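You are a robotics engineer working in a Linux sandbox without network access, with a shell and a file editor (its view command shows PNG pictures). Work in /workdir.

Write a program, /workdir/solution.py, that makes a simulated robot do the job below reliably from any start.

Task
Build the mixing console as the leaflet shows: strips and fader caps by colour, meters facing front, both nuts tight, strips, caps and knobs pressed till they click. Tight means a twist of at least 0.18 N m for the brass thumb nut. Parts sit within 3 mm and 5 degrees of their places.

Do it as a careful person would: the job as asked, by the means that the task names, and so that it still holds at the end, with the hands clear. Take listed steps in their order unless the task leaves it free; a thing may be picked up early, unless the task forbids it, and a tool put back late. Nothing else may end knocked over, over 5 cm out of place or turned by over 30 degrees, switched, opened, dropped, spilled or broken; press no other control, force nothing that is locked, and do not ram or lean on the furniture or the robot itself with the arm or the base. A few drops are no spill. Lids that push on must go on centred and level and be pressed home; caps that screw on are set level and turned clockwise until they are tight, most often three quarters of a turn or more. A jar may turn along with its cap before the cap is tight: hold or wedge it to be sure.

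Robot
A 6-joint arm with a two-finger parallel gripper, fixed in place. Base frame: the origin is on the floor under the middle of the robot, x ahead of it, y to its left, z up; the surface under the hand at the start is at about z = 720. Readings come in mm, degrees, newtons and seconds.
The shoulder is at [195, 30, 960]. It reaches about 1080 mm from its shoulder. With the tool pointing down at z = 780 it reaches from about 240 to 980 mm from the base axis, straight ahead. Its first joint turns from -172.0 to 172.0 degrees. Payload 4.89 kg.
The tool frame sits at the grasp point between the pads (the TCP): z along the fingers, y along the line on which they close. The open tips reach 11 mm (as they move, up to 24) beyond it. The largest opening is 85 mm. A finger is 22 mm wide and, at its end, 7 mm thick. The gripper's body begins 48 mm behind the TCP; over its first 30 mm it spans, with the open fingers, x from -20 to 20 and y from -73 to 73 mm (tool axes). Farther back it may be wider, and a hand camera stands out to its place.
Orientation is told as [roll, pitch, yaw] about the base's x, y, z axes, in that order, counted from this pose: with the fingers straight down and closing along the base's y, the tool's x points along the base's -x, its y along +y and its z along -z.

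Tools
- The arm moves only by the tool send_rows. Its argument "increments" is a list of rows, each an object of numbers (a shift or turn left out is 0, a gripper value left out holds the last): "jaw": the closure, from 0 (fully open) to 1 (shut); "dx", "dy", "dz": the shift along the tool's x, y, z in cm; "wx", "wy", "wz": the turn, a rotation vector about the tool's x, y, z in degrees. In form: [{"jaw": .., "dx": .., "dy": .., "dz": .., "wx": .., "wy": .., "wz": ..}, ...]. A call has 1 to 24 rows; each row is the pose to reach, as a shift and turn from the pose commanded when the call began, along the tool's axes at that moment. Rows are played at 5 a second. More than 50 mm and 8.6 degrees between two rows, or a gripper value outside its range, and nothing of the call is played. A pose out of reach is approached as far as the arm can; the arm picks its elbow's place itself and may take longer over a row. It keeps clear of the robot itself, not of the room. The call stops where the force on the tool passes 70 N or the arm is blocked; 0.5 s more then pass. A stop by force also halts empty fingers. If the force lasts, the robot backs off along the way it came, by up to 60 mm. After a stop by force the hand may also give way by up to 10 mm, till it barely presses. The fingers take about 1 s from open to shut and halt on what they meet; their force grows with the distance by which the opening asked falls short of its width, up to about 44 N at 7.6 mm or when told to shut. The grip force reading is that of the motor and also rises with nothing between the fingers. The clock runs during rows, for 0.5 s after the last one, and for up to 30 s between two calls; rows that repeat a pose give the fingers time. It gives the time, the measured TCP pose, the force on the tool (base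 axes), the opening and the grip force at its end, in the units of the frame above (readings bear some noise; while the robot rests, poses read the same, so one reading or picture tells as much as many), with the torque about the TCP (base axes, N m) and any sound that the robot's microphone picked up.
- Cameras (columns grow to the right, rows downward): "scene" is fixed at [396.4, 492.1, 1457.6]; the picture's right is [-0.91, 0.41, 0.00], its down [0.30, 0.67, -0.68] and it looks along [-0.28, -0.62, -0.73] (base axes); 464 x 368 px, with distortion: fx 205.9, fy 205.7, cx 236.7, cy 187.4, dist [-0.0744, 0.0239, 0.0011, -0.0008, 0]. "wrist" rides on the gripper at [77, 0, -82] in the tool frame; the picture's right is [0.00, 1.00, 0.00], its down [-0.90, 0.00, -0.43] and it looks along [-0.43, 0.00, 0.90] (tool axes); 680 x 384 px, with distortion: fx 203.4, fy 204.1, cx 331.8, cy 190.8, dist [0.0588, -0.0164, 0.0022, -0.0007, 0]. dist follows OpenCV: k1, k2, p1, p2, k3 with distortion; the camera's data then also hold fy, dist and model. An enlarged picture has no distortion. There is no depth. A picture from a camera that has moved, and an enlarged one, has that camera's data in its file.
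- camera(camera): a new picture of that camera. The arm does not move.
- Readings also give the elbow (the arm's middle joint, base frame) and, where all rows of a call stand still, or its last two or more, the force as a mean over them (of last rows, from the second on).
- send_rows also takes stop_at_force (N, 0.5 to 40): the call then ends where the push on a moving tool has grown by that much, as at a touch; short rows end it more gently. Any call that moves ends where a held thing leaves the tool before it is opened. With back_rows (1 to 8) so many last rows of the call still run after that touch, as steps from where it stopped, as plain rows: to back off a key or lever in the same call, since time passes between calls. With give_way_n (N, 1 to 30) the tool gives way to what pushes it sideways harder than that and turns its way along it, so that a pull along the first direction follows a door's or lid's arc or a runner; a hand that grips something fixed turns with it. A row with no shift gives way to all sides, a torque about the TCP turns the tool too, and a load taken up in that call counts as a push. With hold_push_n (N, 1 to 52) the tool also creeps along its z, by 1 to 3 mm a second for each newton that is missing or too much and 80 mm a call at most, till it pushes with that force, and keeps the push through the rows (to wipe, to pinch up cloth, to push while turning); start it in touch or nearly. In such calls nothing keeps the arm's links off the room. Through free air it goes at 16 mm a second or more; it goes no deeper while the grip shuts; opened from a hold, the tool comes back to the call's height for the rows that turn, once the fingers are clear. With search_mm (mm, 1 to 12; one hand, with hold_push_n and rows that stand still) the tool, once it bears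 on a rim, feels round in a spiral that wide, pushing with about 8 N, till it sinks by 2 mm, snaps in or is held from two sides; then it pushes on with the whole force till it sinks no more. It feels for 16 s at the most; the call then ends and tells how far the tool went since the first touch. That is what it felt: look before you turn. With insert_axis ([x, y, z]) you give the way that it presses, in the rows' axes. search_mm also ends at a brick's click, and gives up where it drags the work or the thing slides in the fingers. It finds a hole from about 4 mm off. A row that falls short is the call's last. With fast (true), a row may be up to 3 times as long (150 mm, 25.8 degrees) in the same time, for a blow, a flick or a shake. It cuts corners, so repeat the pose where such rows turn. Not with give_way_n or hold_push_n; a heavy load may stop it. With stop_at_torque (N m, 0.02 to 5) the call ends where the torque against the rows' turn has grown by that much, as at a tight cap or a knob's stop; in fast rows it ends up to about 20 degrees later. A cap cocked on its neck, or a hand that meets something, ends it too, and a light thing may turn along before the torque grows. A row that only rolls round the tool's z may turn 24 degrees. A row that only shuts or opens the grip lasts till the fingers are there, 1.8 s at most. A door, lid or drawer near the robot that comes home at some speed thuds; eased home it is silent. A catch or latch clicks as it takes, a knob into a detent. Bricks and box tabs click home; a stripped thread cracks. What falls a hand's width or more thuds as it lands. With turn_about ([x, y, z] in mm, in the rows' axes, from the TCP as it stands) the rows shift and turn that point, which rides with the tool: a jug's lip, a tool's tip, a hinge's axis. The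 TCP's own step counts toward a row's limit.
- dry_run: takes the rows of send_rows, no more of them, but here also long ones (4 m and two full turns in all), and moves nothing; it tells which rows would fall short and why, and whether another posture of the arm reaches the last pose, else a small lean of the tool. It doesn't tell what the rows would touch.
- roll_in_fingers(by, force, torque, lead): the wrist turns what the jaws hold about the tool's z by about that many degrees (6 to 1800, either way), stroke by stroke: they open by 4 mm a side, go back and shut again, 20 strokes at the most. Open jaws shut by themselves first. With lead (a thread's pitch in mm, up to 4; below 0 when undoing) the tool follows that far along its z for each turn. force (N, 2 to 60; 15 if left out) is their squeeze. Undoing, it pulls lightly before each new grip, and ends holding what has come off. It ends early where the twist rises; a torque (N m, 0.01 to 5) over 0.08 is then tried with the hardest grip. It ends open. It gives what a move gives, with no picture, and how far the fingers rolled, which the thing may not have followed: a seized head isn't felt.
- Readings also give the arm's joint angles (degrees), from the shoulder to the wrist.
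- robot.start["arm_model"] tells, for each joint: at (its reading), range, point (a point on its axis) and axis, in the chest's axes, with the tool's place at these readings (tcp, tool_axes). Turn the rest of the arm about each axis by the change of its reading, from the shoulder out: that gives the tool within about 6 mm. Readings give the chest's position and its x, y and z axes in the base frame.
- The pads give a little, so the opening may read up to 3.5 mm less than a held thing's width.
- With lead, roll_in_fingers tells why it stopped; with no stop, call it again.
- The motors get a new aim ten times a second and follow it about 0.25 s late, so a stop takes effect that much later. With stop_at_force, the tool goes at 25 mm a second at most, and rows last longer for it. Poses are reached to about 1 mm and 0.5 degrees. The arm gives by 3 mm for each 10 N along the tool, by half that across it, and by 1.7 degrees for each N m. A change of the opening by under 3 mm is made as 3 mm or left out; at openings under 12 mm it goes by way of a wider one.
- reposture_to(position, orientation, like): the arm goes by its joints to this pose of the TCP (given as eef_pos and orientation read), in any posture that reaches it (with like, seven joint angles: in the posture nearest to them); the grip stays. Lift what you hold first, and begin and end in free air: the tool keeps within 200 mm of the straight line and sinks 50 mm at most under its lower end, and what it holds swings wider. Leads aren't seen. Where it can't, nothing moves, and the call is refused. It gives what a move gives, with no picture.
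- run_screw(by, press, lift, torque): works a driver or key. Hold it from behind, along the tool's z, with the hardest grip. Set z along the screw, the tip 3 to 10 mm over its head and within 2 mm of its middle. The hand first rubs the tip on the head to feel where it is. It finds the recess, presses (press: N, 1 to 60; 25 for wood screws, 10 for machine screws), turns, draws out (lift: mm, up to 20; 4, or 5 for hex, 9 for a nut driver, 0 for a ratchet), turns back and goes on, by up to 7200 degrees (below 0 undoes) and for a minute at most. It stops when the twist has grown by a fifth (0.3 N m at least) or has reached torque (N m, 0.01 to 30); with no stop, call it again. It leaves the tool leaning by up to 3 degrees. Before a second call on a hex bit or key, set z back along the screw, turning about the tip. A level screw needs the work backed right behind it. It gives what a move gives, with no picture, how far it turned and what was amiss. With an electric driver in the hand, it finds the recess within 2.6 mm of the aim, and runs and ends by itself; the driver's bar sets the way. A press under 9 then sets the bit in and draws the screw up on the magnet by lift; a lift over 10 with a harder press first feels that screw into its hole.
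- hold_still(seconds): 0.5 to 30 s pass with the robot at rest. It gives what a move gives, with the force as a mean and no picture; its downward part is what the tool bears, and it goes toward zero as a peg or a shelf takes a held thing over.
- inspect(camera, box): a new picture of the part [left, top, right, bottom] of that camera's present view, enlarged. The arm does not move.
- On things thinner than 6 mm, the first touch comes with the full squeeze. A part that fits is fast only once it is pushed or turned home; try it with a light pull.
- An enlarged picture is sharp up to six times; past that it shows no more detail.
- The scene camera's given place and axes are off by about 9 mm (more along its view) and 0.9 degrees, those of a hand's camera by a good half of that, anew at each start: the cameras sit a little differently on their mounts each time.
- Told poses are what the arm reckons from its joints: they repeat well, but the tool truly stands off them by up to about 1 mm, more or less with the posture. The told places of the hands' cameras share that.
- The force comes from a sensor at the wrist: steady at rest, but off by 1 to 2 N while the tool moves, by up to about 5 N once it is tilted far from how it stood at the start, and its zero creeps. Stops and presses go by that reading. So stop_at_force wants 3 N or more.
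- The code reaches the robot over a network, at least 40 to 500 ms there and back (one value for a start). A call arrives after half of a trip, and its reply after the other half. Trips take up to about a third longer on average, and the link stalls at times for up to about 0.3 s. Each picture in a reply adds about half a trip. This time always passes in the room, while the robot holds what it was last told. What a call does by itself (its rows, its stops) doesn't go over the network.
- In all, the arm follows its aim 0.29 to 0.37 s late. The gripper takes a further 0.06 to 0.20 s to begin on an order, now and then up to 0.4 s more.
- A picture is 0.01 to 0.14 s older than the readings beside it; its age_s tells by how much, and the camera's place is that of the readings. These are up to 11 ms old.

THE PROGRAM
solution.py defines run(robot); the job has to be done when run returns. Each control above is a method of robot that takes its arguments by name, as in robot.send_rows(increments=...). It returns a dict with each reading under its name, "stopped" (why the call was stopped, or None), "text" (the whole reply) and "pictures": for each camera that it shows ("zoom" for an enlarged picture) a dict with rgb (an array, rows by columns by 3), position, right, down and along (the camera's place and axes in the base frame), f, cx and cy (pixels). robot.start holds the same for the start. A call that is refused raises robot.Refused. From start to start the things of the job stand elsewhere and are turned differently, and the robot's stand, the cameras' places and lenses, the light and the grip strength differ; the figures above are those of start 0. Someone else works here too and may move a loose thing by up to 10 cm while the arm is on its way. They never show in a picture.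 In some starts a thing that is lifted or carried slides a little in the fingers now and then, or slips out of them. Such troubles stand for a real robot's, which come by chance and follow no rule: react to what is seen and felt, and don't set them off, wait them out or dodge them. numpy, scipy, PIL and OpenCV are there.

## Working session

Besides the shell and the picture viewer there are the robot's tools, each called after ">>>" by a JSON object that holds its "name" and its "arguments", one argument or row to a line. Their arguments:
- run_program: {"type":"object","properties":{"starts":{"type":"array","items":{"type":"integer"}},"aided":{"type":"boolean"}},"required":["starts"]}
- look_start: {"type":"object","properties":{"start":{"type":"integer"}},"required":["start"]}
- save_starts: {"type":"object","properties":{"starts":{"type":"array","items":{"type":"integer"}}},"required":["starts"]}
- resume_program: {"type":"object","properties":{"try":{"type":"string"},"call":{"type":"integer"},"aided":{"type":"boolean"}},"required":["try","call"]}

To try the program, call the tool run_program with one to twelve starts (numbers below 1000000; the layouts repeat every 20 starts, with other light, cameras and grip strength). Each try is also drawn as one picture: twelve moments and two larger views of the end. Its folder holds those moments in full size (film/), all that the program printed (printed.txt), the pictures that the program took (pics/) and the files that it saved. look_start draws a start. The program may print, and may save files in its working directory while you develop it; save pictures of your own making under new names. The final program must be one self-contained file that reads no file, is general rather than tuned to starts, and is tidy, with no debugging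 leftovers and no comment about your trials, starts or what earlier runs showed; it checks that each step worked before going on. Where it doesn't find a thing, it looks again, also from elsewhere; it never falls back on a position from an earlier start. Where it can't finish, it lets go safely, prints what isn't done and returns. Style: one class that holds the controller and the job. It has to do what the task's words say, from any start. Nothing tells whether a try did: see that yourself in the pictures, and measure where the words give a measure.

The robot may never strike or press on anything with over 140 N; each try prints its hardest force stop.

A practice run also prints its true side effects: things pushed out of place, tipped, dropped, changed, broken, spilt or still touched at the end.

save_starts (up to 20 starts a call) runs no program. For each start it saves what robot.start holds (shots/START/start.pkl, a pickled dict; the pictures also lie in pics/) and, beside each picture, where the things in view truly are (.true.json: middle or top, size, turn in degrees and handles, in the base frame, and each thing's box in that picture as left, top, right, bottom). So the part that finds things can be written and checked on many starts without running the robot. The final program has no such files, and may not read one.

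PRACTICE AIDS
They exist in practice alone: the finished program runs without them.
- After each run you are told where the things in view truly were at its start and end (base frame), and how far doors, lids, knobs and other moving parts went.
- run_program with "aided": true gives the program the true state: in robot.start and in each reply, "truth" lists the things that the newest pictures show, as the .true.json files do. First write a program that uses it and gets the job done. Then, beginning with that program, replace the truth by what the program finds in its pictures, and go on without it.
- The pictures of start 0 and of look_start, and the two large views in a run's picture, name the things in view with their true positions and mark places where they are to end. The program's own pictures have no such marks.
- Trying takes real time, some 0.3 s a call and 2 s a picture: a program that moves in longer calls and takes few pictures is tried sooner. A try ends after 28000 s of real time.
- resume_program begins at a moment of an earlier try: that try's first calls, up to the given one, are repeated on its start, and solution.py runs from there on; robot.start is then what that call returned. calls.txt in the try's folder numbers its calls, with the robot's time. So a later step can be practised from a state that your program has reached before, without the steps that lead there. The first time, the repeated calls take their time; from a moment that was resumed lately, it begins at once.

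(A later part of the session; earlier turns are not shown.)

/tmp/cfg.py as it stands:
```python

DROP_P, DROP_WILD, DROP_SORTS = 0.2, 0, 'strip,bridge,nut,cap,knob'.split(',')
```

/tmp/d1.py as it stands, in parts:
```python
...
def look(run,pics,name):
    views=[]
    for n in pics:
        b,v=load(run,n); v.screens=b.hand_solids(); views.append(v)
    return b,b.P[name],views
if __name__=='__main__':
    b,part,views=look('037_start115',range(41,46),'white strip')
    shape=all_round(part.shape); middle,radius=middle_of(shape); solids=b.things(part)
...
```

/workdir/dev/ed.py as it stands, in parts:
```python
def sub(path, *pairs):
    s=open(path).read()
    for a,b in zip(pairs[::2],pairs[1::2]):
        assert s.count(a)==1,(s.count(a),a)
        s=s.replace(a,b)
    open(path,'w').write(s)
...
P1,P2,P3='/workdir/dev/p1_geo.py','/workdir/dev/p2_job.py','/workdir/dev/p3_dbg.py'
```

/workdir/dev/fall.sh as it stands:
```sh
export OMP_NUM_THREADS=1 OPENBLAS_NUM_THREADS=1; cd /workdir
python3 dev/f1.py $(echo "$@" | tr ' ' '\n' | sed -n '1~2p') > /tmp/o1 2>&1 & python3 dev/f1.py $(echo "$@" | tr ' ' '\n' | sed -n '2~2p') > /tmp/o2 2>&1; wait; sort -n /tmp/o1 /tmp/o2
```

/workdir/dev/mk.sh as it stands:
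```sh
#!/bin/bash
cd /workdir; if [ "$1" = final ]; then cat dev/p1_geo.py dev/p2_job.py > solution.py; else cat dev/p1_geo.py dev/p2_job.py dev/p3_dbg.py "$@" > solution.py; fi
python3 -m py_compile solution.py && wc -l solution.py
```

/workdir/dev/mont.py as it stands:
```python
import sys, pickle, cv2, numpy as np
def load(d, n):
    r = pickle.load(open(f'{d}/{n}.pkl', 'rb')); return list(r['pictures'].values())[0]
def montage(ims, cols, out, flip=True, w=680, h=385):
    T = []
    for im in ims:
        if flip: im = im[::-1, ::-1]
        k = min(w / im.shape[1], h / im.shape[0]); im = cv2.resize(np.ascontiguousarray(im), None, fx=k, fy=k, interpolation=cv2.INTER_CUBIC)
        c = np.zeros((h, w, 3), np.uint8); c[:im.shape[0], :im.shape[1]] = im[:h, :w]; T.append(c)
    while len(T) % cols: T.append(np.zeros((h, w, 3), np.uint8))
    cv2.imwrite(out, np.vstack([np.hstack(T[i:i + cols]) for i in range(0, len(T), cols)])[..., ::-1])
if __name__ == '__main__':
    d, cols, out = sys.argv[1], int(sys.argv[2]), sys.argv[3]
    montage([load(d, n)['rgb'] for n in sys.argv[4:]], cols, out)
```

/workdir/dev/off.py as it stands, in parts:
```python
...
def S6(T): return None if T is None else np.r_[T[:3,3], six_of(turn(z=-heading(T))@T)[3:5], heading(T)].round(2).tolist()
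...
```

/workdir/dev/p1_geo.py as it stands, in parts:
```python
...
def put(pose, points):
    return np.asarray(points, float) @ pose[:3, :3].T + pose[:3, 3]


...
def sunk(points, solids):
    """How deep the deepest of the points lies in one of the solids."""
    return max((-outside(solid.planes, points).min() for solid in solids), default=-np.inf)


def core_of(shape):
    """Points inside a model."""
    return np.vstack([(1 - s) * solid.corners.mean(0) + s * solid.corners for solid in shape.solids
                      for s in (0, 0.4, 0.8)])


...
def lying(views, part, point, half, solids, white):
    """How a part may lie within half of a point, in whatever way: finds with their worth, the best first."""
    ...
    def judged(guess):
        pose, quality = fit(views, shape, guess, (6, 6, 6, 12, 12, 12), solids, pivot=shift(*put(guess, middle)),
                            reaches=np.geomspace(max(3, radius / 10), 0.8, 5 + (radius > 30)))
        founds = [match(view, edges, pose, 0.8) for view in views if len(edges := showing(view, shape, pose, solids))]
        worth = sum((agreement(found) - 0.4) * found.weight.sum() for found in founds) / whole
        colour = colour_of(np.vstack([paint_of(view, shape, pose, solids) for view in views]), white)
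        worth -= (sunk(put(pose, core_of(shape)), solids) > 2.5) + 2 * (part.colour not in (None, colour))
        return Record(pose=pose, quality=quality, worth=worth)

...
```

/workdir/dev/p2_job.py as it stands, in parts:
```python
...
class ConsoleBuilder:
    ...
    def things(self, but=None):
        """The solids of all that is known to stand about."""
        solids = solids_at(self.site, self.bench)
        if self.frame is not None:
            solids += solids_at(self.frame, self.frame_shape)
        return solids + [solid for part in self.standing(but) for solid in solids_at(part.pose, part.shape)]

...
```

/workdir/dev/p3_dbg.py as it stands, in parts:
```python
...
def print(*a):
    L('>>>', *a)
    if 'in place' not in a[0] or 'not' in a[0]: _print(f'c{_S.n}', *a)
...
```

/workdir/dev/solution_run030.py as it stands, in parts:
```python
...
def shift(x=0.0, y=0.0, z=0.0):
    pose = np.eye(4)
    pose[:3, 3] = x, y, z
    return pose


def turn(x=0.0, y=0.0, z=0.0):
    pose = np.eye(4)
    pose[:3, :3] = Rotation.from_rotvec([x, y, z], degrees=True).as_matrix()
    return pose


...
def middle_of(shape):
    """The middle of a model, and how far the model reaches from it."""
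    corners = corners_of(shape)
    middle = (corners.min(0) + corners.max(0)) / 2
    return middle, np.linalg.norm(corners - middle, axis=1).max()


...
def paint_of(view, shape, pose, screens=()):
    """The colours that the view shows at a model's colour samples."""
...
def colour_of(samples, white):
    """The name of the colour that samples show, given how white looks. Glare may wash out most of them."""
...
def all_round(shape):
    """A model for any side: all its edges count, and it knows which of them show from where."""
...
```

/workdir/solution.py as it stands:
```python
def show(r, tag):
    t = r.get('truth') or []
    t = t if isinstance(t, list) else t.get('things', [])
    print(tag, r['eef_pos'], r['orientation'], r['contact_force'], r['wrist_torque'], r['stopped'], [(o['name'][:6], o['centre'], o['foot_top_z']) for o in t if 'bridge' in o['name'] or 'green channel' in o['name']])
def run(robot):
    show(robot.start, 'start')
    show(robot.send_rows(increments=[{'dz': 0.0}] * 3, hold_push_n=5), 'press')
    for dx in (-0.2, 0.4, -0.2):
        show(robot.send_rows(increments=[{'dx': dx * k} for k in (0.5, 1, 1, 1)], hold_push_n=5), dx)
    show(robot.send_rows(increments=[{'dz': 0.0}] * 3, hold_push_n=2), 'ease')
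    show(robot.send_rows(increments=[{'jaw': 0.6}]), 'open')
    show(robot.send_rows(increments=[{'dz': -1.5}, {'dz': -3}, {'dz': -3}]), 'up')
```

```bash
cd /workdir; cat dev/p3_dbg.py; echo; cat dev/x_drop.py; cat dev/mkdrop.sh; cat dev/ed.py
```

```text
# ======== development only ========
import pickle as _pk, time as _tm, traceback as _tb
np.set_printoptions(precision=2, suppress=True, linewidth=200)
_B = ConsoleBuilder
_log = open('log.txt', 'w')
_S = Record(n=0, b=None, truth=[], clock=0, t0=_tm.time())
_print = print
def L(*a):
    _print(f'[{_S.clock:6.1f} c{_S.n}]', *a, file=_log, flush=True)
def print(*a):
    L('>>>', *a)
    if 'in place' not in a[0] or 'not' in a[0]: _print(f'c{_S.n}', *a)
def _s(T): return None if T is None else np.r_[T[:3, 3], six_of(turn(z=-heading(T)) @ T)[3:5], heading(T)].round(2).tolist()
_STD = ('clock', 'eef_pos', 'orientation', 'contact_force', 'wrist_torque', 'finger_gap', 'gripper_force', 'joint angles', 'elbow', 'joints allow', 'chest', 'mean force')
_known = []
def _truth(t):
    for o in (t if isinstance(t, list) else t.get('things', [])):
        if 'yaw' not in o: continue
        v = np.r_[o['centre'], o['yaw'] / 2, o['tilt'] / 2]
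        if not any(n == o['name'] and np.abs(v - w).max() < 3 for n, w in _known):
            _known.append((o['name'], v)); L('TRUE', o['name'], o['centre'], 'yaw', wrap(o['yaw'] + 90), 'tilt', o['tilt'], o['foot_top_z'])
class _Robot:
    def __init__(s, r): s._r = r; s.start = r.start; s.Refused = r.Refused; s.pics = 0
    def __getattr__(s, k):
        f = getattr(s._r, k)
        def g(**kw):
            r = f(**kw); _S.n += 1
            if r.get('truth'): _S.truth = r['truth']; _truth(r['truth'])
            if 'eef_pos' in r:
                _S.clock = r['clock']; ex = ' | '.join(l for l in r['text'].split('\n') if l and not l.startswith(_STD))
                L('  ', k, {a: b for a, b in kw.items() if a != 'increments'} or '', r['eef_pos'], r['orientation'], 'F', r['contact_force'], 'g', r['finger_gap'], ex[:230])
            else:
                s.pics += 1; L('  ', k, 'pic', s.pics, kw.get('box'))
            return r
        return g
_fit = fit
def fit(views, shape, pose, freedom, *a, **k):
    p, q = _fit(views, shape, pose, freedom, *a, **k); _S.q = q; _S.qs = getattr(_S, 'qs', [])[-30:] + [round(q, 2)]
    return p, q
def _wrap(name, after):
    f = getattr(_B, name)
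    def g(s, *a, **k):
        _S.qs = []; pre = Record(held=s.held and s.held.pose.copy(), frame=s.frame, poses={p.name: p.pose for p in s.parts})
        r = None
        try:
            r = f(s, *a, **k); return r
        finally:
            try: after(s, pre, r, *a)
            except Exception as e: L('dbg', name, repr(e))
    setattr(_B, name, g)
def _changes(tag):
    def f(s, pre, r, *a):
        for p in s.parts:
            o = pre.poses[p.name]
            if p.pose is not o and (o is None or p.pose is None or len(a) > 1 and a[1] is p or apart(o, p.pose)[0] > 1): L(tag, p.name, _s(o), '->', _s(p.pose))
        L(tag, 'q', _S.qs)
    return f
_wrap('check_loose', _changes('check')); _wrap('seek_lost', _changes('seek'))
_wrap('find_frame', lambda s, pre, r: L('frame', _s(s.frame), _S.qs))
_wrap('calibrate_camera', lambda s, pre, r: L('calib', six_of(s.mount_error), _s(s.frame), r, s.white, _S.qs))
_wrap('see_held', lambda s, pre, r, v: L('HELD', s.held.part.name, six_of(s.held.pose @ inv(pre.held))[3:], (s.held.pose - pre.held)[:3, 3], _S.qs))
_wrap('see_place', lambda s, pre, r, v, p: L('PLACE', p.name, 'frame', _s(s.frame), 'seat', _s(s.seat_of(p)), 'nominal', _s(s.frame @ (p.host.seat if p.host else np.eye(4)) @ p.seat), _S.qs))
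_wrap('plan', lambda s, pre, r, p: L('plan', p.name, r and (r.grip.width, _s(p.pose @ r.grip.pose @ DOWN), r.opening, r.spin, round(r.cost, 1))))
_wrap('press', lambda s, pre, r, *a: s.held and L('pressed', a, 'height', round(s.height(), 2), 'off', six_of(inv(s.goal()) @ s.tool)))
_wrap('enter', lambda s, pre, r, *a: s.held and L('ENTER', s.held.part.name, r, a, 'height', round(s.height(), 2), 'off', six_of(inv(s.goal()) @ s.tool)))
def _conf(s, pre, r, p, v): L('SITS', r, p.name, _s(inv(s.seat_of(p)) @ _S.p), _S.qs)
_fit2 = fit
def fit(*a, **k):
    r = _fit2(*a, **k); _S.p = r[0]; return r
_wrap('sits', _conf)
_po = pointer_of
def pointer_of(view, pose):
    r = _po(view, pose)
    if _S.b: L('POINTER', round(wrap(r - heading(pose)), 1))
    return r
_sp = _B.set_pointer
def _sp2(s):
    _S.b = 1
    try: _sp(s)
    finally: _S.b = None
_B.set_pointer = _sp2
_wrap('see_frame', lambda s, pre, r, *a: L('see_frame', _s(s.frame), _S.qs))
def _lf(s, pre, r, p, point, half): L('LOOK', p.name, point.round(), half, [(round(o.quality, 2), round(o.worth, 2), _s(o.pose), round(lean(o.pose))) for o in r or [] if o.worth > -9])
_wrap('look_for', _lf)
def _pr(s, pre, r, p):
    plan, place = r; g = plan.grip; hand = p.pose @ g.pose; end = place @ inv(g.pose)
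    L('RIGHT %s lean %.0f w%.1f open+%d cost %.0f/%.0f pickslant %.0f placeslant %.0f lean-> %.0f drop %.1f at %s tcp %s' % (p.name, lean(p.pose), g.width, plan.opening - g.width, g.cost, plan.cost, lean(hand @ DOWN), lean(place @ DOWN), lean(end), corners_of(p.shape, end)[:, 2].min() - s.floor, end[:3, 3].round(), g.pose[:3, 3].round()))
_wrap('plan_righting', _pr)
_mv = _B.follow
def _mv2(s, poses, *a, **k):
    r = _mv(s, poses, *a, **k); goal = poses[-1]
    if s.held: L('      landed', r, (s.tool - goal)[:3, 3], six_of(inv(goal) @ s.tool)[3:])
    return r
_B.follow = _mv2
_snap = _B.snap
def _snap2(s, *a, **k):
    v = _snap(s, *a, **k)
    _pk.dump(dict(pic=s.robot.pics, rgb=v.rgb.astype(np.uint8), told=v.told, pose=v.pose, f=v.f, centre=v.centre, tool=s.tool, gap=s.gap, frame=s.frame, floor=s.floor, white=s.white,
                  parts={p.name: (p.pose, p.seated) for p in s.parts}, held=s.held and (s.held.part.name, s.held.pose), site=s.site), open(f'v{s.robot.pics:03d}.pkl', 'wb'))
    return v
_B.snap = _snap2
_run = run
def run(robot):
    try: _run(_Robot(robot))
    except BaseException: L(_tb.format_exc()); _print(_tb.format_exc()[-900:])
    _print('clock', _S.clock, 'calls', _S.n, 'cpu', round(_tm.process_time()), 'real', round(_tm.time() - _S.t0))


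# forced drops for testing the recovery
_D = Record(rng=None, done=set(), P=DROP_P, wild=DROP_WILD, sorts=DROP_SORTS)
_line_up = _B.line_up
def _line_up2(s):
    part = s.held.part
    if _D.rng is None: _D.rng = np.random.default_rng(int(abs(s.frame[0, 3]) * 1000) % 100000)
    rng = _D.rng
    if part.name not in _D.done:
        _D.done.add(part.name)
        if part.sort in _D.sorts and rng.random() < _D.P:
            goal = s.goal(part.kind.entry + 14)
            hand = s.way(s.aim, at_height(goal, s.aim[2, 3]), 5); hand = hand[int(rng.uniform(0.15, 1.0) * (len(hand) - 1))]
            wild = rng.random() < _D.wild
            if wild:
                a = rng.uniform(0, 2 * np.pi) if part.sort not in ('strip', 'bridge') else np.pi * rng.integers(2) + rng.uniform(-.2, .2) + (part.sort == 'bridge') * np.pi / 2
                t = rng.uniform(30, 54)
                other = shift(*hand[:3, 3]) @ turn(t * np.cos(a), t * np.sin(a), 0) @ shift(*-hand[:3, 3]) @ hand
                if s.reaches(other): hand = other
            s.travel(at_height(hand, s.safe_heights([hand], s.gap, 8)[0] + wild * rng.uniform(0, 15)))
            last = s.tool @ s.held.pose; w = s.held.grip.width
            s.held = None; s.lose(part, shift(*rng.uniform(-15, 15, 2)) @ last, fallen=True)
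            s.jaws(w + 16); s.rise(25); s.jaws(0)
            raise RuntimeError('TEST DROP' + ' wild' * wild)
    return _line_up(s)
_B.line_up = _line_up2
cd /workdir; echo "
DROP_P, DROP_WILD, DROP_SORTS = $1, $2, '$3'.split(',')" > /tmp/cfg.py; dev/mk.sh /tmp/cfg.py dev/x_drop.py
def sub(path, *pairs):
    s=open(path).read()
    for a,b in zip(pairs[::2],pairs[1::2]):
        assert s.count(a)==1,(s.count(a),a)
        s=s.replace(a,b)
    open(path,'w').write(s)
def method(name,new,path='/workdir/dev/p2_job.py'):
    """replace the method/function `name` by new text"""
    import re
    s=open(path).read()
    m=re.search(r'^( *)def '+name+r'\(.*?(?=\n\n+ {0,4}(?:def |# -----|class |@)|\Z)',s,re.S|re.M)
    ind=len(m.group(1)); start=m.start()
    e=re.search(r'\n\n+ {0,%d}(?:def |# -----|class |@)'%ind,s[start:])
    end=start+e.start() if e else len(s)
    open(path,'w').write(s[:start]+new.strip('\n')+s[end:]+('' if e else '\n'))
P1,P2,P3='/workdir/dev/p1_geo.py','/workdir/dev/p2_job.py','/workdir/dev/p3_dbg.py'
```

```bash
cd /workdir; cat > /tmp/d2.py <<'E'
exec(open('/tmp/d1.py').read().split("if __name__")[0])
b,part,views=look('037_start115',range(41,46),'white strip')
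shape=all_round(part.shape); middle,radius=middle_of(shape); solids=b.things(part)
g=shift(570,-262,798)@turn(z=2)@turn(x=-83)@shift(*-middle)
pose,q=fit(views,shape,g,(6,6,6,12,12,12),solids,pivot=shift(*put(g,middle)),reaches=np.geomspace(7,.8,6))
for v in views:
    s=paint_of(v,shape,pose,solids); print(colour_of(s,b.white),len(s),s.round().astype(int).tolist())
print(b.white)
E
python3 /tmp/d2.py; cat dev/data.py
```

```text
white 3 [[241, 242, 242], [240, 242, 243], [239, 242, 244]]
white 3 [[243, 244, 248], [243, 246, 249], [245, 246, 249]]
white 3 [[247, 246, 249], [248, 250, 251], [247, 249, 251]]
yellow 20 [[254, 255, 255], [251, 252, 253], [253, 254, 255], [111, 89, 52], [55, 45, 20], [115, 92, 51], [60, 49, 25], [117, 96, 58], [61, 48, 22], [106, 89, 62], [91, 76, 53], [81, 67, 47], [111, 91, 49], [95, 78, 45], [108, 93, 68], [56, 48, 37], [110, 92, 66], [50, 42, 32], [112, 94, 64], [43, 37, 27]]
white 4 [[142, 135, 124], [244, 244, 245], [239, 240, 243], [242, 244, 247]]
[251.05 252.04 253.05]
exec(open('/workdir/dev/off.py').read().split("if __name__")[0])
import time
def drop(path):
    d=pickle.load(open(path,'rb'))
    b=ConsoleBuilder(types.SimpleNamespace(start=_start,Refused=KeyError))
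    b.frame=b.site=d['frame']; b.floor=d['floor']; b.white=d['white']; b.bench,b.keep_out=bench_model(),keep_out_model()
    b.steps=steps_of(['red','yellow','green','blue','white']); b.parts=[p for s in b.steps for p in s]
    for p in b.parts: p.pose,p.seated=d['parts'][p.name]
    b.P={p.name:p for p in b.parts}; b.tool=shift(0,0,2000)
    views=[]
    for v in d['views']:
        rgb=v['rgb'].astype(np.float32)
        views.append(Record(rgb=rgb,tone=np.sqrt(rgb+8),told=v['told'],pose=v['pose'],blurred={},f=v['f'],dist=None,centre=v['centre'],size=np.array(rgb.shape[1::-1]),screens=v['screens']))
    part=b.P[d['name']]
    key={'strip':f'{part.colour} ','bridge':'meter','nut':'brass','cap':f'{part.colour} fader','knob':'gain'}[part.sort]
    T=[o for o in d['truth'] if o['name'].startswith(key) and (part.sort!='strip' or 'strip' in o['name'])]
    T.sort(key=lambda o:np.linalg.norm(np.array(o['centre'][:2])-d['point'][:2]))
    return b,part,views,d['point'],T
FILES=sorted(glob.glob('/workdir/runs/*/d[0-9]*.pkl'))
if __name__=='__main__':
    for i,f in enumerate(FILES):
        b,part,views,point,T=drop(f)
        print(i,f[14:],part.name,[(np.round(np.array(o['centre'])-point).tolist(),o['tilt']) for o in T[:1]])
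```

```bash
cd /workdir; python3 - <<'E'
import sys; sys.path.insert(0,'dev')
from ed import *
sub(P1,"""        colour = colour_of(np.vstack([paint_of(view, shape, pose, solids) for view in views]), white)
        worth -= (sunk(put(pose, core_of(shape)), solids) > 2.5) + 2 * (part.colour not in (None, colour))
""","""        paints = [paint_of(view, shape, pose, solids) for view in views]
        colours = [colour_of(paint, white) for paint in (*paints, np.vstack(paints))]
        worth -= (sunk(put(pose, core_of(shape)), solids) > 2.5) + 2 * (part.colour not in (None, *colours))
""")
E
awk 'length>120' dev/p1_geo.py dev/p2_job.py
cat > /tmp/d3.py <<'E'
exec(open('/tmp/d1.py').read().split("if __name__")[0])
b,part,views=look('037_start115',range(41,46),'white strip')
for o in lying(views,part,np.array([565,-306,794.]),70,b.things(part),b.white): print(o.quality,o.worth,S6(o.pose))
E
python3 /tmp/d3.py; (bash dev/fall.sh $(seq 0 78) > /tmp/reg.txt 2>&1 &) ; bash dev/mkdrop.sh 0.2 0 strip,bridge,nut,cap,knob
```

```text
0.6958883302901422 0.5257110143696677 [563.32, -282.86, 795.9, -82.66, -0.15, 1.42]
1782 solution.py
```

>>> {"name": "run_program", "arguments": {
  "starts": [119,115],
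  "aided": true
}}

```text
start 119: the program ran to its end; ended at 2378 s after 916 calls; force stops 0; side effects: none; picture: runs/039_start119/film.png
truly, at the start (base frame, mm): meter bridge middle [747.0, -558.0, 769.0], turned -90.0 degrees; red channel strip middle [637.0, 15.0, 770.0], turned -90.0 degrees; yellow channel strip middle [649.0, -85.0, 770.0], turned -90.0 degrees; green channel strip middle [637.0, 115.0, 770.0], turned -90.0 degrees; blue channel strip middle [649.0, -35.0, 770.0], turned -90.0 degrees; white main strip middle [637.0, 65.0, 769.0], turned -90.0 degrees; brass thumb nut middle [682.0, -495.0, 755.0], turned -90.0 degrees; brass thumb nut middle [682.0, -565.0, 755.0], turned -90.0 degrees; red fader cap middle [565.0, -555.0, 754.0], turned -102.0 degrees; yellow fader cap middle [565.0, -455.0, 754.0], turned -96.0 degrees; green fader cap middle [565.0, -655.0, 754.0], turned -90.0 degrees; blue fader cap middle [565.0, -505.0, 754.0], turned -84.0 degrees; white fader cap middle [565.0, -605.0, 754.0], turned -78.0 degrees; gain knob middle [625.0, -460.0, 755.0], turned -90.0 degrees; gain knob middle [625.0, -510.0, 755.0], turned -40.0 degrees; gain knob middle [625.0, -560.0, 755.0], turned 10.0 degrees
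truly, at the end (base frame, mm): meter bridge middle [697.0, -271.0, 807.0], turned -90.0 degrees; red channel strip middle [623.0, -179.0, 784.0], turned -90.0 degrees; yellow channel strip middle [623.0, -225.0, 784.0], turned -90.0 degrees; green channel strip middle [623.0, -271.0, 784.0], turned -90.0 degrees; blue channel strip middle [623.0, -317.0, 784.0], turned -90.0 degrees; white main strip middle [623.0, -363.0, 783.0], turned -90.0 degrees; brass thumb nut middle [700.0, -163.0, 799.0], turned -117.0 degrees; brass thumb nut middle [700.0, -379.0, 799.0], turned -119.0 degrees; red fader cap middle [586.0, -179.0, 802.0], turned 90.0 degrees; yellow fader cap middle [586.0, -225.0, 802.0], turned -90.0 degrees; green fader cap middle [586.0, -271.0, 802.0], turned -90.0 degrees; blue fader cap middle [586.0, -317.0, 802.0], turned -90.0 degrees; white fader cap middle [586.0, -363.0, 802.0], turned -90.0 degrees; gain knob middle [656.0, -317.0, 803.0], turned -89.0 degrees; gain knob middle [656.0, -225.0, 803.0], turned -90.0 degrees; gain knob middle [656.0, -179.0, 803.0], turned -90.0 degrees
c98 white strip: TEST DROP
c234 green strip: TEST DROP
c289 meter bridge: TEST DROP
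c460 red fader cap: TEST DROP
c558 white fader cap: TEST DROP
c620 green fader cap: TEST DROP
c801 knob of the red strip: TEST DROP
c916 the console is built
clock 2378.3 calls 916 cpu 466 real 1576

start 115: the program ran to its end; ended at 1455 s after 601 calls; force stops 0; side effects: none; picture: runs/039_start115/film.png
truly, at the start (base frame, mm): meter bridge middle [697.0, -558.0, 769.0], turned -90.0 degrees; red channel strip middle [587.0, 15.0, 770.0], turned -90.0 degrees; yellow channel strip middle [599.0, -85.0, 770.0], turned -90.0 degrees; green channel strip middle [587.0, 115.0, 770.0], turned -90.0 degrees; blue channel strip middle [599.0, -35.0, 770.0], turned -90.0 degrees; white main strip middle [587.0, 65.0, 769.0], turned -90.0 degrees; brass thumb nut middle [632.0, -495.0, 755.0], turned -90.0 degrees; brass thumb nut middle [632.0, -565.0, 755.0], turned -90.0 degrees; red fader cap middle [515.0, -555.0, 754.0], turned -102.0 degrees; yellow fader cap middle [515.0, -455.0, 754.0], turned -96.0 degrees; green fader cap middle [515.0, -655.0, 754.0], turned -90.0 degrees; blue fader cap middle [515.0, -505.0, 754.0], turned -84.0 degrees; white fader cap middle [515.0, -605.0, 754.0], turned -78.0 degrees; gain knob middle [575.0, -460.0, 755.0], turned -90.0 degrees; gain knob middle [575.0, -510.0, 755.0], turned -40.0 degrees; gain knob middle [575.0, -560.0, 755.0], turned 10.0 degrees
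truly, at the end (base frame, mm): meter bridge middle [647.0, -269.0, 807.0], turned -90.0 degrees; red channel strip middle [573.0, -179.0, 784.0], turned -90.0 degrees; yellow channel strip middle [573.0, -225.0, 784.0], turned -90.0 degrees; green channel strip middle [573.0, -271.0, 784.0], turned -90.0 degrees; blue channel strip middle [573.0, -317.0, 784.0], turned -90.0 degrees; white main strip middle [573.0, -363.0, 783.0], turned -90.0 degrees; brass thumb nut middle [650.0, -378.0, 799.0], turned -109.0 degrees; brass thumb nut middle [650.0, -162.0, 799.0], turned -109.0 degrees; red fader cap middle [536.0, -178.0, 802.0], turned -90.0 degrees; yellow fader cap middle [536.0, -224.0, 802.0], turned -90.0 degrees; green fader cap middle [536.0, -270.0, 802.0], turned -91.0 degrees; blue fader cap middle [536.0, -317.0, 802.0], turned -90.0 degrees; white fader cap middle [536.0, -363.0, 802.0], turned -90.0 degrees; gain knob middle [606.0, -316.0, 803.0], turned -89.0 degrees; gain knob middle [606.0, -225.0, 803.0], turned -90.0 degrees; gain knob middle [606.0, -179.0, 803.0], turned -90.0 degrees
c142 meter bridge: TEST DROP
c256 left nut: TEST DROP
c373 white fader cap: TEST DROP
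c486 knob of the red strip: TEST DROP
c545 knob of the green strip: TEST DROP
c601 the console is built
clock 1454.6 calls 601 cpu 177 real 969
```

```bash
cd /workdir; cat /tmp/reg.txt | grep -c OK; grep BAD /tmp/reg.txt; for r in 119 115; do grep -n -A12 "ENTER meter" runs/039_start$r/log.txt | cut -c1-230; done
```

```text
72
41 red fader ca 90 BAD q0.53 w0.10 e384/26 | q0.44 w0.07 e302/-36 31
50 yellow fader 180 BAD q0.40 w0.00 e246/-83 | q0.25 w-0.13 e237/-104 27
54 green fader  180 BAD q0.47 w0.10 e78/-129 | q0.46 w0.09 e78/-129 27
56 knob of the  90 BAD q0.75 w0.61 e51/-1 5
57 left nut 120 BAD q0.40 w-0.00 e173/-67 | q0.37 w-0.03 e187/-45 21
59 yellow fader 180 BAD q0.36 w-0.10 e297/-112 | q0.35 w-0.13 e309/-175 34
72 red fader ca 0 BAD q0.41 w0.02 e218/59 | q0.41 w0.02 e268/81 27
635:[ 944.6 c364] ENTER meter bridge True (False,) height 1.24 off [-0.23 -0.43 -1.24  0.15 -0.04  0.  ]
636-[ 948.1 c365]    send_rows {'hold_push_n': 6} [697.6, -269.7, 835.7] [0.1, -0.3, -90.0] F [-0.2, 2.4, 5.1] g 29.9 
637-[ 948.1 c365] pressed (6, (0, 0, 0, -1, -2.2, -2.2, -2.2, 0, 2.2, 2.2, 2.2, 0, 0)) height 1.04 off [ 0.27 -0.23 -1.04  0.05 -0.14  0.  ]
638-[ 950.0 c366]    send_rows {'hold_push_n': 2} [697.3, -270.4, 835.7] [0.0, -0.3, -90.0] F [0.0, 0.2, -0.3] g 29.9 
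639-[ 950.0 c366] pressed (2,) height 1.04 off [-0.43 -0.53 -1.04  0.15 -0.14  0.  ]
640-[ 951.2 c367]    send_rows  [697.6, -270.4, 835.1] [0.0, -0.4, -90.0] F [0.0, 0.2, 0.3] g 34.3 
641-[ 952.9 c368]    send_rows  [697.4, -270.3, 865.1] [0.0, -0.4, -90.0] F [0.4, 0.5, -0.1] g 34.3 
642-[ 956.7 c369]    send_rows  [686.3, -269.4, 920.3] [0.1, 9.9, 0.2] F [0.6, 0.2, -0.5] g 85.1 
643-[ 956.7 c370]    inspect pic 131 [150, 27, 513, 232]
644-[ 956.7 c370] see_frame [630.7, -269.64, 749.42, 0.0, 0.0, -0.03] [0.75]
645-[ 956.7 c370] SITS True meter bridge [-0.38, 0.26, 0.0, 0.0, 0.0, 0.14] [0.68]
646-[ 956.7 c370] >>> meter bridge: in place
647-[ 958.6 c371]    send_rows  [686.2, -269.5, 920.1] [0.1, 9.9, 0.1] F [0.5, 0.2, -0.5] g 85.1 
415:[ 456.0 c217] ENTER meter bridge True (False,) height 0.59 off [ 0.12 -0.14 -0.59 -0.15  0.38  0.15]
416-[ 459.4 c218]    send_rows {'hold_push_n': 6} [647.7, -268.9, 833.5] [-0.2, -0.4, -90.3] F [-1.1, 0.7, 4.0] g 30.0 
417-[ 459.4 c218] pressed (6, (0, 0, 0, -1, -2.2, -2.2, -2.2, 0, 2.2, 2.2, 2.2, 0, 0)) height 0.19 off [ 0.73  0.16 -0.2  -0.15 -0.12  0.06]
418-[ 461.2 c219]    send_rows {'hold_push_n': 2} [647.6, -268.9, 833.5] [-0.2, -0.4, -90.3] F [-0.6, 1.0, 0.2] g 30.0 
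419-[ 461.2 c219] pressed (2,) height 0.19 off [ 0.73  0.06 -0.2  -0.15 -0.12  0.06]
420-[ 462.4 c220]    send_rows  [647.6, -268.9, 833.5] [-0.2, -0.4, -90.3] F [-0.5, 0.8, 0.9] g 34.4 
421-[ 463.9 c221]    send_rows  [647.5, -268.9, 863.2] [-0.2, -0.4, -90.3] F [-0.6, 0.7, 0.6] g 34.4 
422-[ 467.6 c222]    send_rows  [636.4, -270.9, 919.6] [0.0, 9.8, 0.0] F [-0.5, 0.2, -0.2] g 85.3 
423-[ 467.6 c223]    inspect pic 75 [149, 23, 506, 224]
424-[ 467.6 c223] see_frame [580.32, -270.05, 748.13, 0.0, 0.0, -0.05] [0.83]
425-[ 467.6 c223] SITS True meter bridge [-0.13, 0.71, 0.0, 0.0, 0.0, -0.14] [0.74]
426-[ 467.6 c223] >>> meter bridge: in place
427-[ 469.1 c224]    send_rows  [636.2, -269.9, 919.4] [0.0, 9.9, -0.1] F [-0.2, 0.2, -0.4] g 85.3 
```

```bash
cd /workdir; dev/mk.sh final; awk 'length>120' solution.py; python3 -m pyflakes solution.py 2>&1 | head; cp solution.py dev/solution_run040.py
```

```text
1646 solution.py
python3.13: No module named pyflakes
```

>>> {"name": "run_program", "arguments": {
  "starts": [121,122,123,124,125,126]
}}

```text
start 121: the program ran to its end; ended at 949 s after 344 calls; force stops 0; side effects: none; picture: runs/040_start121/film.png
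truly, at the start (base frame, mm): meter bridge middle [697.0, -558.0, 769.0], turned -90.0 degrees; red channel strip middle [587.0, 15.0, 770.0], turned -90.0 degrees; yellow channel strip middle [599.0, -85.0, 770.0], turned -90.0 degrees; green channel strip middle [587.0, 115.0, 770.0], turned -90.0 degrees; blue channel strip middle [599.0, -35.0, 770.0], turned -90.0 degrees; white main strip middle [587.0, 65.0, 769.0], turned -90.0 degrees; brass thumb nut middle [632.0, -495.0, 755.0], turned -90.0 degrees; brass thumb nut middle [632.0, -565.0, 755.0], turned -90.0 degrees; red fader cap middle [515.0, -555.0, 754.0], turned -102.0 degrees; yellow fader cap middle [515.0, -455.0, 754.0], turned -96.0 degrees; green fader cap middle [515.0, -655.0, 754.0], turned -90.0 degrees; blue fader cap middle [515.0, -505.0, 754.0], turned -84.0 degrees; white fader cap middle [515.0, -605.0, 754.0], turned -78.0 degrees; gain knob middle [575.0, -460.0, 755.0], turned -90.0 degrees; gain knob middle [575.0, -510.0, 755.0], turned -40.0 degrees; gain knob middle [575.0, -560.0, 755.0], turned 10.0 degrees
truly, at the end (base frame, mm): meter bridge middle [647.0, -271.0, 807.0], turned -90.0 degrees; red channel strip middle [573.0, -178.0, 784.0], turned -90.0 degrees; yellow channel strip middle [573.0, -224.0, 784.0], turned -90.0 degrees; green channel strip middle [573.0, -270.0, 784.0], turned -90.0 degrees; blue channel strip middle [573.0, -316.0, 784.0], turned -90.0 degrees; white main strip middle [573.0, -362.0, 783.0], turned -90.0 degrees; brass thumb nut middle [650.0, -162.0, 799.0], turned -121.0 degrees; brass thumb nut middle [650.0, -378.0, 799.0], turned -121.0 degrees; red fader cap middle [536.0, -178.0, 802.0], turned -90.0 degrees; yellow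 fader cap middle [536.0, -224.0, 802.0], turned -90.0 degrees; green fader cap middle [536.0, -270.0, 802.0], turned -90.0 degrees; blue fader cap middle [536.0, -317.0, 802.0], turned -90.0 degrees; white fader cap middle [536.0, -362.0, 802.0], turned -90.0 degrees; gain knob middle [606.0, -316.0, 803.0], turned -89.0 degrees; gain knob middle [606.0, -224.0, 803.0], turned -90.0 degrees; gain knob middle [606.0, -178.0, 803.0], turned -90.0 degrees
yellow strip: in place
blue strip: in place
red strip: in place
white strip: in place
green strip: in place
meter bridge: in place
left nut: in place
right nut: in place
yellow fader cap: in place
blue fader cap: in place
red fader cap: in place
white fader cap: in place
green fader cap: in place
knob of the blue strip: in place
knob of the yellow strip: in place
knob of the red strip: in place
knob of the green strip: in place
the console is built

start 122: the program ran to its end; ended at 863 s after 350 calls; force stops 0; side effects: none; picture: runs/040_start122/film.png
truly, at the start (base frame, mm): meter bridge middle [697.0, -408.0, 769.0], turned -90.0 degrees; red channel strip middle [587.0, 165.0, 770.0], turned -90.0 degrees; yellow channel strip middle [599.0, 65.0, 770.0], turned -90.0 degrees; green channel strip middle [587.0, 265.0, 770.0], turned -90.0 degrees; blue channel strip middle [599.0, 115.0, 770.0], turned -90.0 degrees; white main strip middle [587.0, 215.0, 769.0], turned -90.0 degrees; brass thumb nut middle [632.0, -345.0, 755.0], turned -90.0 degrees; brass thumb nut middle [632.0, -415.0, 755.0], turned -90.0 degrees; red fader cap middle [515.0, -405.0, 754.0], turned -102.0 degrees; yellow fader cap middle [515.0, -305.0, 754.0], turned -96.0 degrees; green fader cap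 middle [515.0, -505.0, 754.0], turned -90.0 degrees; blue fader cap middle [515.0, -355.0, 754.0], turned -84.0 degrees; white fader cap middle [515.0, -455.0, 754.0], turned -78.0 degrees; gain knob middle [575.0, -310.0, 755.0], turned -90.0 degrees; gain knob middle [575.0, -360.0, 755.0], turned -40.0 degrees; gain knob middle [575.0, -410.0, 755.0], turned 10.0 degrees
truly, at the end (base frame, mm): meter bridge middle [648.0, -121.0, 807.0], turned -90.0 degrees; red channel strip middle [573.0, -29.0, 784.0], turned -90.0 degrees; yellow channel strip middle [573.0, -75.0, 784.0], turned -90.0 degrees; green channel strip middle [573.0, -121.0, 784.0], turned -90.0 degrees; blue channel strip middle [573.0, -167.0, 784.0], turned -90.0 degrees; white main strip middle [573.0, -213.0, 783.0], turned -90.0 degrees; brass thumb nut middle [650.0, -229.0, 799.0], turned -115.0 degrees; brass thumb nut middle [650.0, -13.0, 799.0], turned -119.0 degrees; red fader cap middle [536.0, -29.0, 802.0], turned -90.0 degrees; yellow fader cap middle [536.0, -75.0, 802.0], turned -90.0 degrees; green fader cap middle [536.0, -121.0, 802.0], turned -90.0 degrees; blue fader cap middle [536.0, -167.0, 802.0], turned -90.0 degrees; white fader cap middle [536.0, -213.0, 802.0], turned -90.0 degrees; gain knob middle [606.0, -167.0, 803.0], turned -89.0 degrees; gain knob middle [606.0, -121.0, 803.0], turned -91.0 degrees; gain knob middle [606.0, -29.0, 803.0], turned -90.0 degrees
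yellow strip: in place
blue strip: in place
red strip: in place
white strip: in place
green strip: in place
meter bridge: in place
right nut: in place
left nut: in place
yellow fader cap: in place
blue fader cap: in place
red fader cap: in place
white fader cap: in place
green fader cap: in place
knob of the blue strip: in place
knob of the green strip: in place
knob of the red strip: in place
knob of the yellow strip: in place
the console is built

start 123: the program ran to its end; ended at 1021 s after 353 calls; force stops 0; side effects: none; picture: runs/040_start123/film.png
truly, at the start (base frame, mm): meter bridge middle [597.0, -508.0, 769.0], turned -90.0 degrees; red channel strip middle [487.0, 65.0, 770.0], turned -90.0 degrees; yellow channel strip middle [499.0, -35.0, 770.0], turned -90.0 degrees; green channel strip middle [487.0, 165.0, 770.0], turned -90.0 degrees; blue channel strip middle [499.0, 15.0, 770.0], turned -90.0 degrees; white main strip middle [487.0, 115.0, 769.0], turned -90.0 degrees; brass thumb nut middle [532.0, -445.0, 755.0], turned -90.0 degrees; brass thumb nut middle [532.0, -515.0, 755.0], turned -90.0 degrees; red fader cap middle [415.0, -505.0, 754.0], turned -102.0 degrees; yellow fader cap middle [415.0, -405.0, 754.0], turned -96.0 degrees; green fader cap middle [415.0, -605.0, 754.0], turned -90.0 degrees; blue fader cap middle [415.0, -455.0, 754.0], turned -84.0 degrees; white fader cap middle [415.0, -555.0, 754.0], turned -78.0 degrees; gain knob middle [475.0, -410.0, 755.0], turned -90.0 degrees; gain knob middle [475.0, -460.0, 755.0], turned -40.0 degrees; gain knob middle [475.0, -510.0, 755.0], turned 10.0 degrees
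truly, at the end (base frame, mm): meter bridge middle [547.0, -220.0, 807.0], turned -90.0 degrees; red channel strip middle [473.0, -128.0, 784.0], turned -90.0 degrees; yellow channel strip middle [473.0, -174.0, 784.0], turned -90.0 degrees; green channel strip middle [474.0, -220.0, 784.0], turned -90.0 degrees; blue channel strip middle [474.0, -266.0, 784.0], turned -90.0 degrees; white main strip middle [474.0, -312.0, 783.0], turned -90.0 degrees; brass thumb nut middle [550.0, -112.0, 799.0], turned -119.0 degrees; brass thumb nut middle [551.0, -328.0, 799.0], turned -110.0 degrees; red fader cap middle [436.0, -128.0, 802.0], turned -90.0 degrees; yellow fader cap middle [436.0, -174.0, 802.0], turned -89.0 degrees; green fader cap middle [437.0, -220.0, 802.0], turned -90.0 degrees; blue fader cap middle [437.0, -266.0, 802.0], turned -89.0 degrees; white fader cap middle [437.0, -312.0, 802.0], turned -90.0 degrees; gain knob middle [507.0, -266.0, 803.0], turned -89.0 degrees; gain knob middle [506.0, -174.0, 803.0], turned -89.0 degrees; gain knob middle [506.0, -128.0, 803.0], turned -90.0 degrees
yellow strip: in place
blue strip: in place
red strip: in place
white strip: in place
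green strip: in place
meter bridge: in place
left nut: in place
right nut: in place
yellow fader cap: in place
blue fader cap: in place
red fader cap: in place
white fader cap: in place
green fader cap: in place
knob of the blue strip: in place
knob of the yellow strip: in place
knob of the red strip: in place
knob of the green strip: in place
the console is built

start 124: the program ran to its end; ended at 1082 s after 432 calls; force stops 0; side effects: none; picture: runs/040_start124/film.png
truly, at the start (base frame, mm): meter bridge middle [647.0, -558.0, 769.0], turned -90.0 degrees; red channel strip middle [537.0, 15.0, 770.0], turned -90.0 degrees; yellow channel strip middle [549.0, -85.0, 770.0], turned -90.0 degrees; green channel strip middle [537.0, 115.0, 770.0], turned -90.0 degrees; blue channel strip middle [549.0, -35.0, 770.0], turned -90.0 degrees; white main strip middle [537.0, 65.0, 769.0], turned -90.0 degrees; brass thumb nut middle [582.0, -495.0, 755.0], turned -90.0 degrees; brass thumb nut middle [582.0, -565.0, 755.0], turned -90.0 degrees; red fader cap middle [465.0, -555.0, 754.0], turned -102.0 degrees; yellow fader cap middle [465.0, -455.0, 754.0], turned -96.0 degrees; green fader cap middle [465.0, -655.0, 754.0], turned -90.0 degrees; blue fader cap middle [465.0, -505.0, 754.0], turned -84.0 degrees; white fader cap middle [465.0, -605.0, 754.0], turned -78.0 degrees; gain knob middle [525.0, -460.0, 755.0], turned -90.0 degrees; gain knob middle [525.0, -510.0, 755.0], turned -40.0 degrees; gain knob middle [525.0, -560.0, 755.0], turned 10.0 degrees
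truly, at the end (base frame, mm): meter bridge middle [598.0, -270.0, 807.0], turned -90.0 degrees; red channel strip middle [523.0, -178.0, 784.0], turned -90.0 degrees; yellow channel strip middle [523.0, -224.0, 784.0], turned -90.0 degrees; green channel strip middle [524.0, -270.0, 784.0], turned -90.0 degrees; blue channel strip middle [524.0, -316.0, 784.0], turned -90.0 degrees; white main strip middle [524.0, -362.0, 783.0], turned -90.0 degrees; brass thumb nut middle [600.0, -162.0, 799.0], turned -109.0 degrees; brass thumb nut middle [601.0, -378.0, 799.0], turned -107.0 degrees; red fader cap middle [486.0, -178.0, 802.0], turned -90.0 degrees; yellow fader cap middle [486.0, -224.0, 802.0], turned -90.0 degrees; green fader cap middle [487.0, -270.0, 802.0], turned -90.0 degrees; blue fader cap middle [487.0, -316.0, 802.0], turned -90.0 degrees; white fader cap middle [487.0, -362.0, 802.0], turned -90.0 degrees; gain knob middle [557.0, -316.0, 803.0], turned -89.0 degrees; gain knob middle [556.0, -224.0, 803.0], turned -90.0 degrees; gain knob middle [556.0, -178.0, 803.0], turned -89.0 degrees
yellow strip: in place
blue strip: in place
red strip: it slipped out of the fingers
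red strip: in place
white strip: in place
green strip: in place
meter bridge: in place
left nut: in place
right nut: in place
yellow fader cap: in place
blue fader cap: in place
red fader cap: in place
white fader cap: in place
green fader cap: it slipped out of the fingers
green fader cap: in place
knob of the blue strip: in place
knob of the yellow strip: in place
knob of the red strip: in place
knob of the green strip: in place
the console is built

start 125: the program ran to its end; ended at 925 s after 345 calls; force stops 0; side effects: none; picture: runs/040_start125/film.png
truly, at the start (base frame, mm): meter bridge middle [647.0, -558.0, 769.0], turned -90.0 degrees; red channel strip middle [537.0, 15.0, 770.0], turned -90.0 degrees; yellow channel strip middle [549.0, -85.0, 770.0], turned -90.0 degrees; green channel strip middle [537.0, 115.0, 770.0], turned -90.0 degrees; blue channel strip middle [549.0, -35.0, 770.0], turned -90.0 degrees; white main strip middle [537.0, 65.0, 769.0], turned -90.0 degrees; brass thumb nut middle [582.0, -495.0, 755.0], turned -90.0 degrees; brass thumb nut middle [582.0, -565.0, 755.0], turned -90.0 degrees; red fader cap middle [465.0, -555.0, 754.0], turned -102.0 degrees; yellow fader cap middle [465.0, -455.0, 754.0], turned -96.0 degrees; green fader cap middle [465.0, -655.0, 754.0], turned -90.0 degrees; blue fader cap middle [465.0, -505.0, 754.0], turned -84.0 degrees; white fader cap middle [465.0, -605.0, 754.0], turned -78.0 degrees; gain knob middle [525.0, -460.0, 755.0], turned -90.0 degrees; gain knob middle [525.0, -510.0, 755.0], turned -40.0 degrees; gain knob middle [525.0, -560.0, 755.0], turned 10.0 degrees
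truly, at the end (base frame, mm): meter bridge middle [597.0, -271.0, 807.0], turned -90.0 degrees; red channel strip middle [523.0, -178.0, 784.0], turned -90.0 degrees; yellow channel strip middle [523.0, -224.0, 784.0], turned -90.0 degrees; green channel strip middle [523.0, -270.0, 784.0], turned -90.0 degrees; blue channel strip middle [523.0, -316.0, 784.0], turned -90.0 degrees; white main strip middle [523.0, -362.0, 783.0], turned -90.0 degrees; brass thumb nut middle [600.0, -162.0, 799.0], turned -120.0 degrees; brass thumb nut middle [600.0, -378.0, 799.0], turned -119.0 degrees; red fader cap middle [486.0, -178.0, 802.0], turned -90.0 degrees; yellow fader cap middle [486.0, -224.0, 802.0], turned -90.0 degrees; green fader cap middle [486.0, -270.0, 802.0], turned -90.0 degrees; blue fader cap middle [486.0, -316.0, 802.0], turned -90.0 degrees; white fader cap middle [486.0, -363.0, 802.0], turned -89.0 degrees; gain knob middle [556.0, -316.0, 803.0], turned -89.0 degrees; gain knob middle [556.0, -224.0, 803.0], turned -90.0 degrees; gain knob middle [556.0, -178.0, 803.0], turned -90.0 degrees
yellow strip: in place
blue strip: in place
red strip: in place
white strip: in place
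green strip: in place
meter bridge: in place
left nut: in place
right nut: in place
yellow fader cap: in place
blue fader cap: in place
red fader cap: in place
white fader cap: in place
green fader cap: in place
knob of the blue strip: in place
knob of the yellow strip: in place
knob of the red strip: in place
knob of the green strip: in place
the console is built

start 126: the program ran to its end; ended at 940 s after 357 calls; force stops 0; side effects: none; picture: runs/040_start126/film.png
truly, at the start (base frame, mm): meter bridge middle [697.0, -508.0, 769.0], turned -90.0 degrees; red channel strip middle [587.0, 65.0, 770.0], turned -90.0 degrees; yellow channel strip middle [599.0, -35.0, 770.0], turned -90.0 degrees; green channel strip middle [587.0, 165.0, 770.0], turned -90.0 degrees; blue channel strip middle [599.0, 15.0, 770.0], turned -90.0 degrees; white main strip middle [587.0, 115.0, 769.0], turned -90.0 degrees; brass thumb nut middle [632.0, -445.0, 755.0], turned -90.0 degrees; brass thumb nut middle [632.0, -515.0, 755.0], turned -90.0 degrees; red fader cap middle [515.0, -505.0, 754.0], turned -102.0 degrees; yellow fader cap middle [515.0, -405.0, 754.0], turned -96.0 degrees; green fader cap middle [515.0, -605.0, 754.0], turned -90.0 degrees; blue fader cap middle [515.0, -455.0, 754.0], turned -84.0 degrees; white fader cap middle [515.0, -555.0, 754.0], turned -78.0 degrees; gain knob middle [575.0, -410.0, 755.0], turned -90.0 degrees; gain knob middle [575.0, -460.0, 755.0], turned -40.0 degrees; gain knob middle [575.0, -510.0, 755.0], turned 10.0 degrees
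truly, at the end (base frame, mm): meter bridge middle [647.0, -221.0, 807.0], turned -90.0 degrees; red channel strip middle [573.0, -128.0, 784.0], turned -90.0 degrees; yellow channel strip middle [573.0, -174.0, 784.0], turned -90.0 degrees; green channel strip middle [573.0, -220.0, 784.0], turned -90.0 degrees; blue channel strip middle [573.0, -266.0, 784.0], turned -90.0 degrees; white main strip middle [573.0, -312.0, 783.0], turned -90.0 degrees; brass thumb nut middle [650.0, -328.0, 799.0], turned -112.0 degrees; brass thumb nut middle [650.0, -112.0, 799.0], turned -111.0 degrees; red fader cap middle [536.0, -128.0, 802.0], turned -90.0 degrees; yellow fader cap middle [536.0, -174.0, 802.0], turned -90.0 degrees; green fader cap middle [536.0, -220.0, 802.0], turned -90.0 degrees; blue fader cap middle [536.0, -266.0, 802.0], turned -90.0 degrees; white fader cap middle [536.0, -312.0, 802.0], turned -90.0 degrees; gain knob middle [606.0, -266.0, 803.0], turned -90.0 degrees; gain knob middle [606.0, -220.0, 803.0], turned -90.0 degrees; gain knob middle [606.0, -128.0, 803.0], turned -90.0 degrees
yellow strip: in place
blue strip: in place
red strip: in place
white strip: in place
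green strip: in place
meter bridge: in place
right nut: in place
left nut: in place
yellow fader cap: in place
blue fader cap: in place
red fader cap: in place
white fader cap: in place
green fader cap: in place
knob of the blue strip: in place
knob of the green strip: in place
knob of the red strip: in place
knob of the yellow strip: in place
the console is built
```

```bash
cd /workdir; ls runs/040_start124; grep -n "roll_in" runs/040_start124/calls.txt | cut -c1-250; grep -n "roll_in" runs/039_start115/log.txt | cut -c1-330; cat /tmp/m.py
```

```text
calls.txt
film
film.png
pics
printed.txt
solution.py
203:203 388.1 s roll_in_fingers
205:205 440.9 s roll_in_fingers
207:207 493.7 s roll_in_fingers
209:209 541.6 s roll_in_fingers
224:224 585.7 s roll_in_fingers
226:226 638.6 s roll_in_fingers
228:228 691.8 s roll_in_fingers
230:230 739.8 s roll_in_fingers
463:[ 509.1 c237]    roll_in_fingers {'by': 360, 'force': 15, 'torque': 0.25, 'lead': 1.0} [649.1, -378.6, 826.5] [-0.3, -0.1, -179.6] F [-0.7, 0.7, 0.4] g 41.6 fingers rolled: 360.0 | strokes: 3
466:[ 564.6 c239]    roll_in_fingers {'by': 720, 'force': 15, 'torque': 0.25, 'lead': 1.0} [649.4, -378.9, 823.3] [-0.5, -0.3, -179.2] F [-0.3, 0.8, 1.0] g 41.6 fingers rolled: 720.0 | strokes: 5
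468:[ 619.7 c241]    roll_in_fingers {'by': 720, 'force': 15, 'torque': 0.25, 'lead': 1.0} [649.6, -378.8, 822.3] [-0.6, 0.0, -178.8] F [-0.2, 0.9, 0.5] g 41.6 fingers rolled: 720.0 | strokes: 5
471:[ 669.0 c243]    roll_in_fingers {'by': 720, 'force': 15, 'torque': 0.25, 'lead': 1.0} [649.2, -379.0, 824.0] [0.1, -0.2, -33.9] F [-0.9, 1.3, 0.5] g 42.0 fingers rolled: 386.0 | strokes: 5 | stopped: the twist at the wrist rose to the torque asked for
566:[ 792.7 c304]    roll_in_fingers {'by': 360, 'force': 15, 'torque': 0.25, 'lead': 1.0} [649.8, -163.5, 826.9] [-0.1, 0.4, -179.8] F [0.4, 0.8, 0.4] g 41.2 fingers rolled: 360.0 | strokes: 3
569:[ 847.5 c306]    roll_in_fingers {'by': 720, 'force': 15, 'torque': 0.25, 'lead': 1.0} [650.3, -163.8, 824.6] [-0.9, -0.1, -179.3] F [-0.7, 1.1, 0.0] g 41.2 fingers rolled: 720.0 | strokes: 5
571:[ 901.9 c308]    roll_in_fingers {'by': 720, 'force': 15, 'torque': 0.25, 'lead': 1.0} [650.2, -163.6, 822.2] [-0.7, -0.3, -178.7] F [-0.9, 1.6, 0.2] g 41.2 fingers rolled: 720.0 | strokes: 5
574:[ 950.9 c310]    roll_in_fingers {'by': 720, 'force': 15, 'torque': 0.25, 'lead': 1.0} [650.4, -162.8, 823.6] [-0.2, -0.4, -33.3] F [0.3, 1.3, 0.7] g 41.2 fingers rolled: 380.0 | strokes: 5 | stopped: the twist at the wrist rose to the torque asked for
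import sys,cv2,numpy as np
sys.path.insert(0,'/workdir/dev')
from mont import montage
d=sys.argv[1]
montage([cv2.imread(f'{d}/pics/{int(n):03d}_zoom.png')[...,::-1] for n in sys.argv[2:]],2,'/tmp/a.png')
```

```bash
cd /workdir; cat > solution.py <<'E'
import numpy as np
def run(robot):
    def show(tag, r):
        t = robot.camera(camera='wrist').get('truth') or []
        t = t if isinstance(t, list) else t.get('things', [])
        p = np.array(r['eef_pos'][:2])
        n = sorted([o for o in t if 'nut' in o['name']], key=lambda o: np.linalg.norm(o['centre'][:2] - p))
        b = [o for o in t if 'red channel' in o['name']]
        print(tag, r['orientation'][2], 'Tz', r['wrist_torque'][2], 'g', r['finger_gap'], 'nut', n and (n[0]['yaw'], n[0]['centre']), 'red', b and (b[0]['yaw'], b[0]['centre']), [l for l in r['text'].splitlines() if l.startswith('heard')])
    show('start', robot.hold_still(seconds=0.6))
    show('shut', robot.send_rows(increments=[{'jaw': 1}] * 4))
    for k in range(16):
        show(k, robot.send_rows(increments=[{'wz': 1.5}] * 3))
E
cp solution.py dev/x_nut.py
```

```text
(no output)
```

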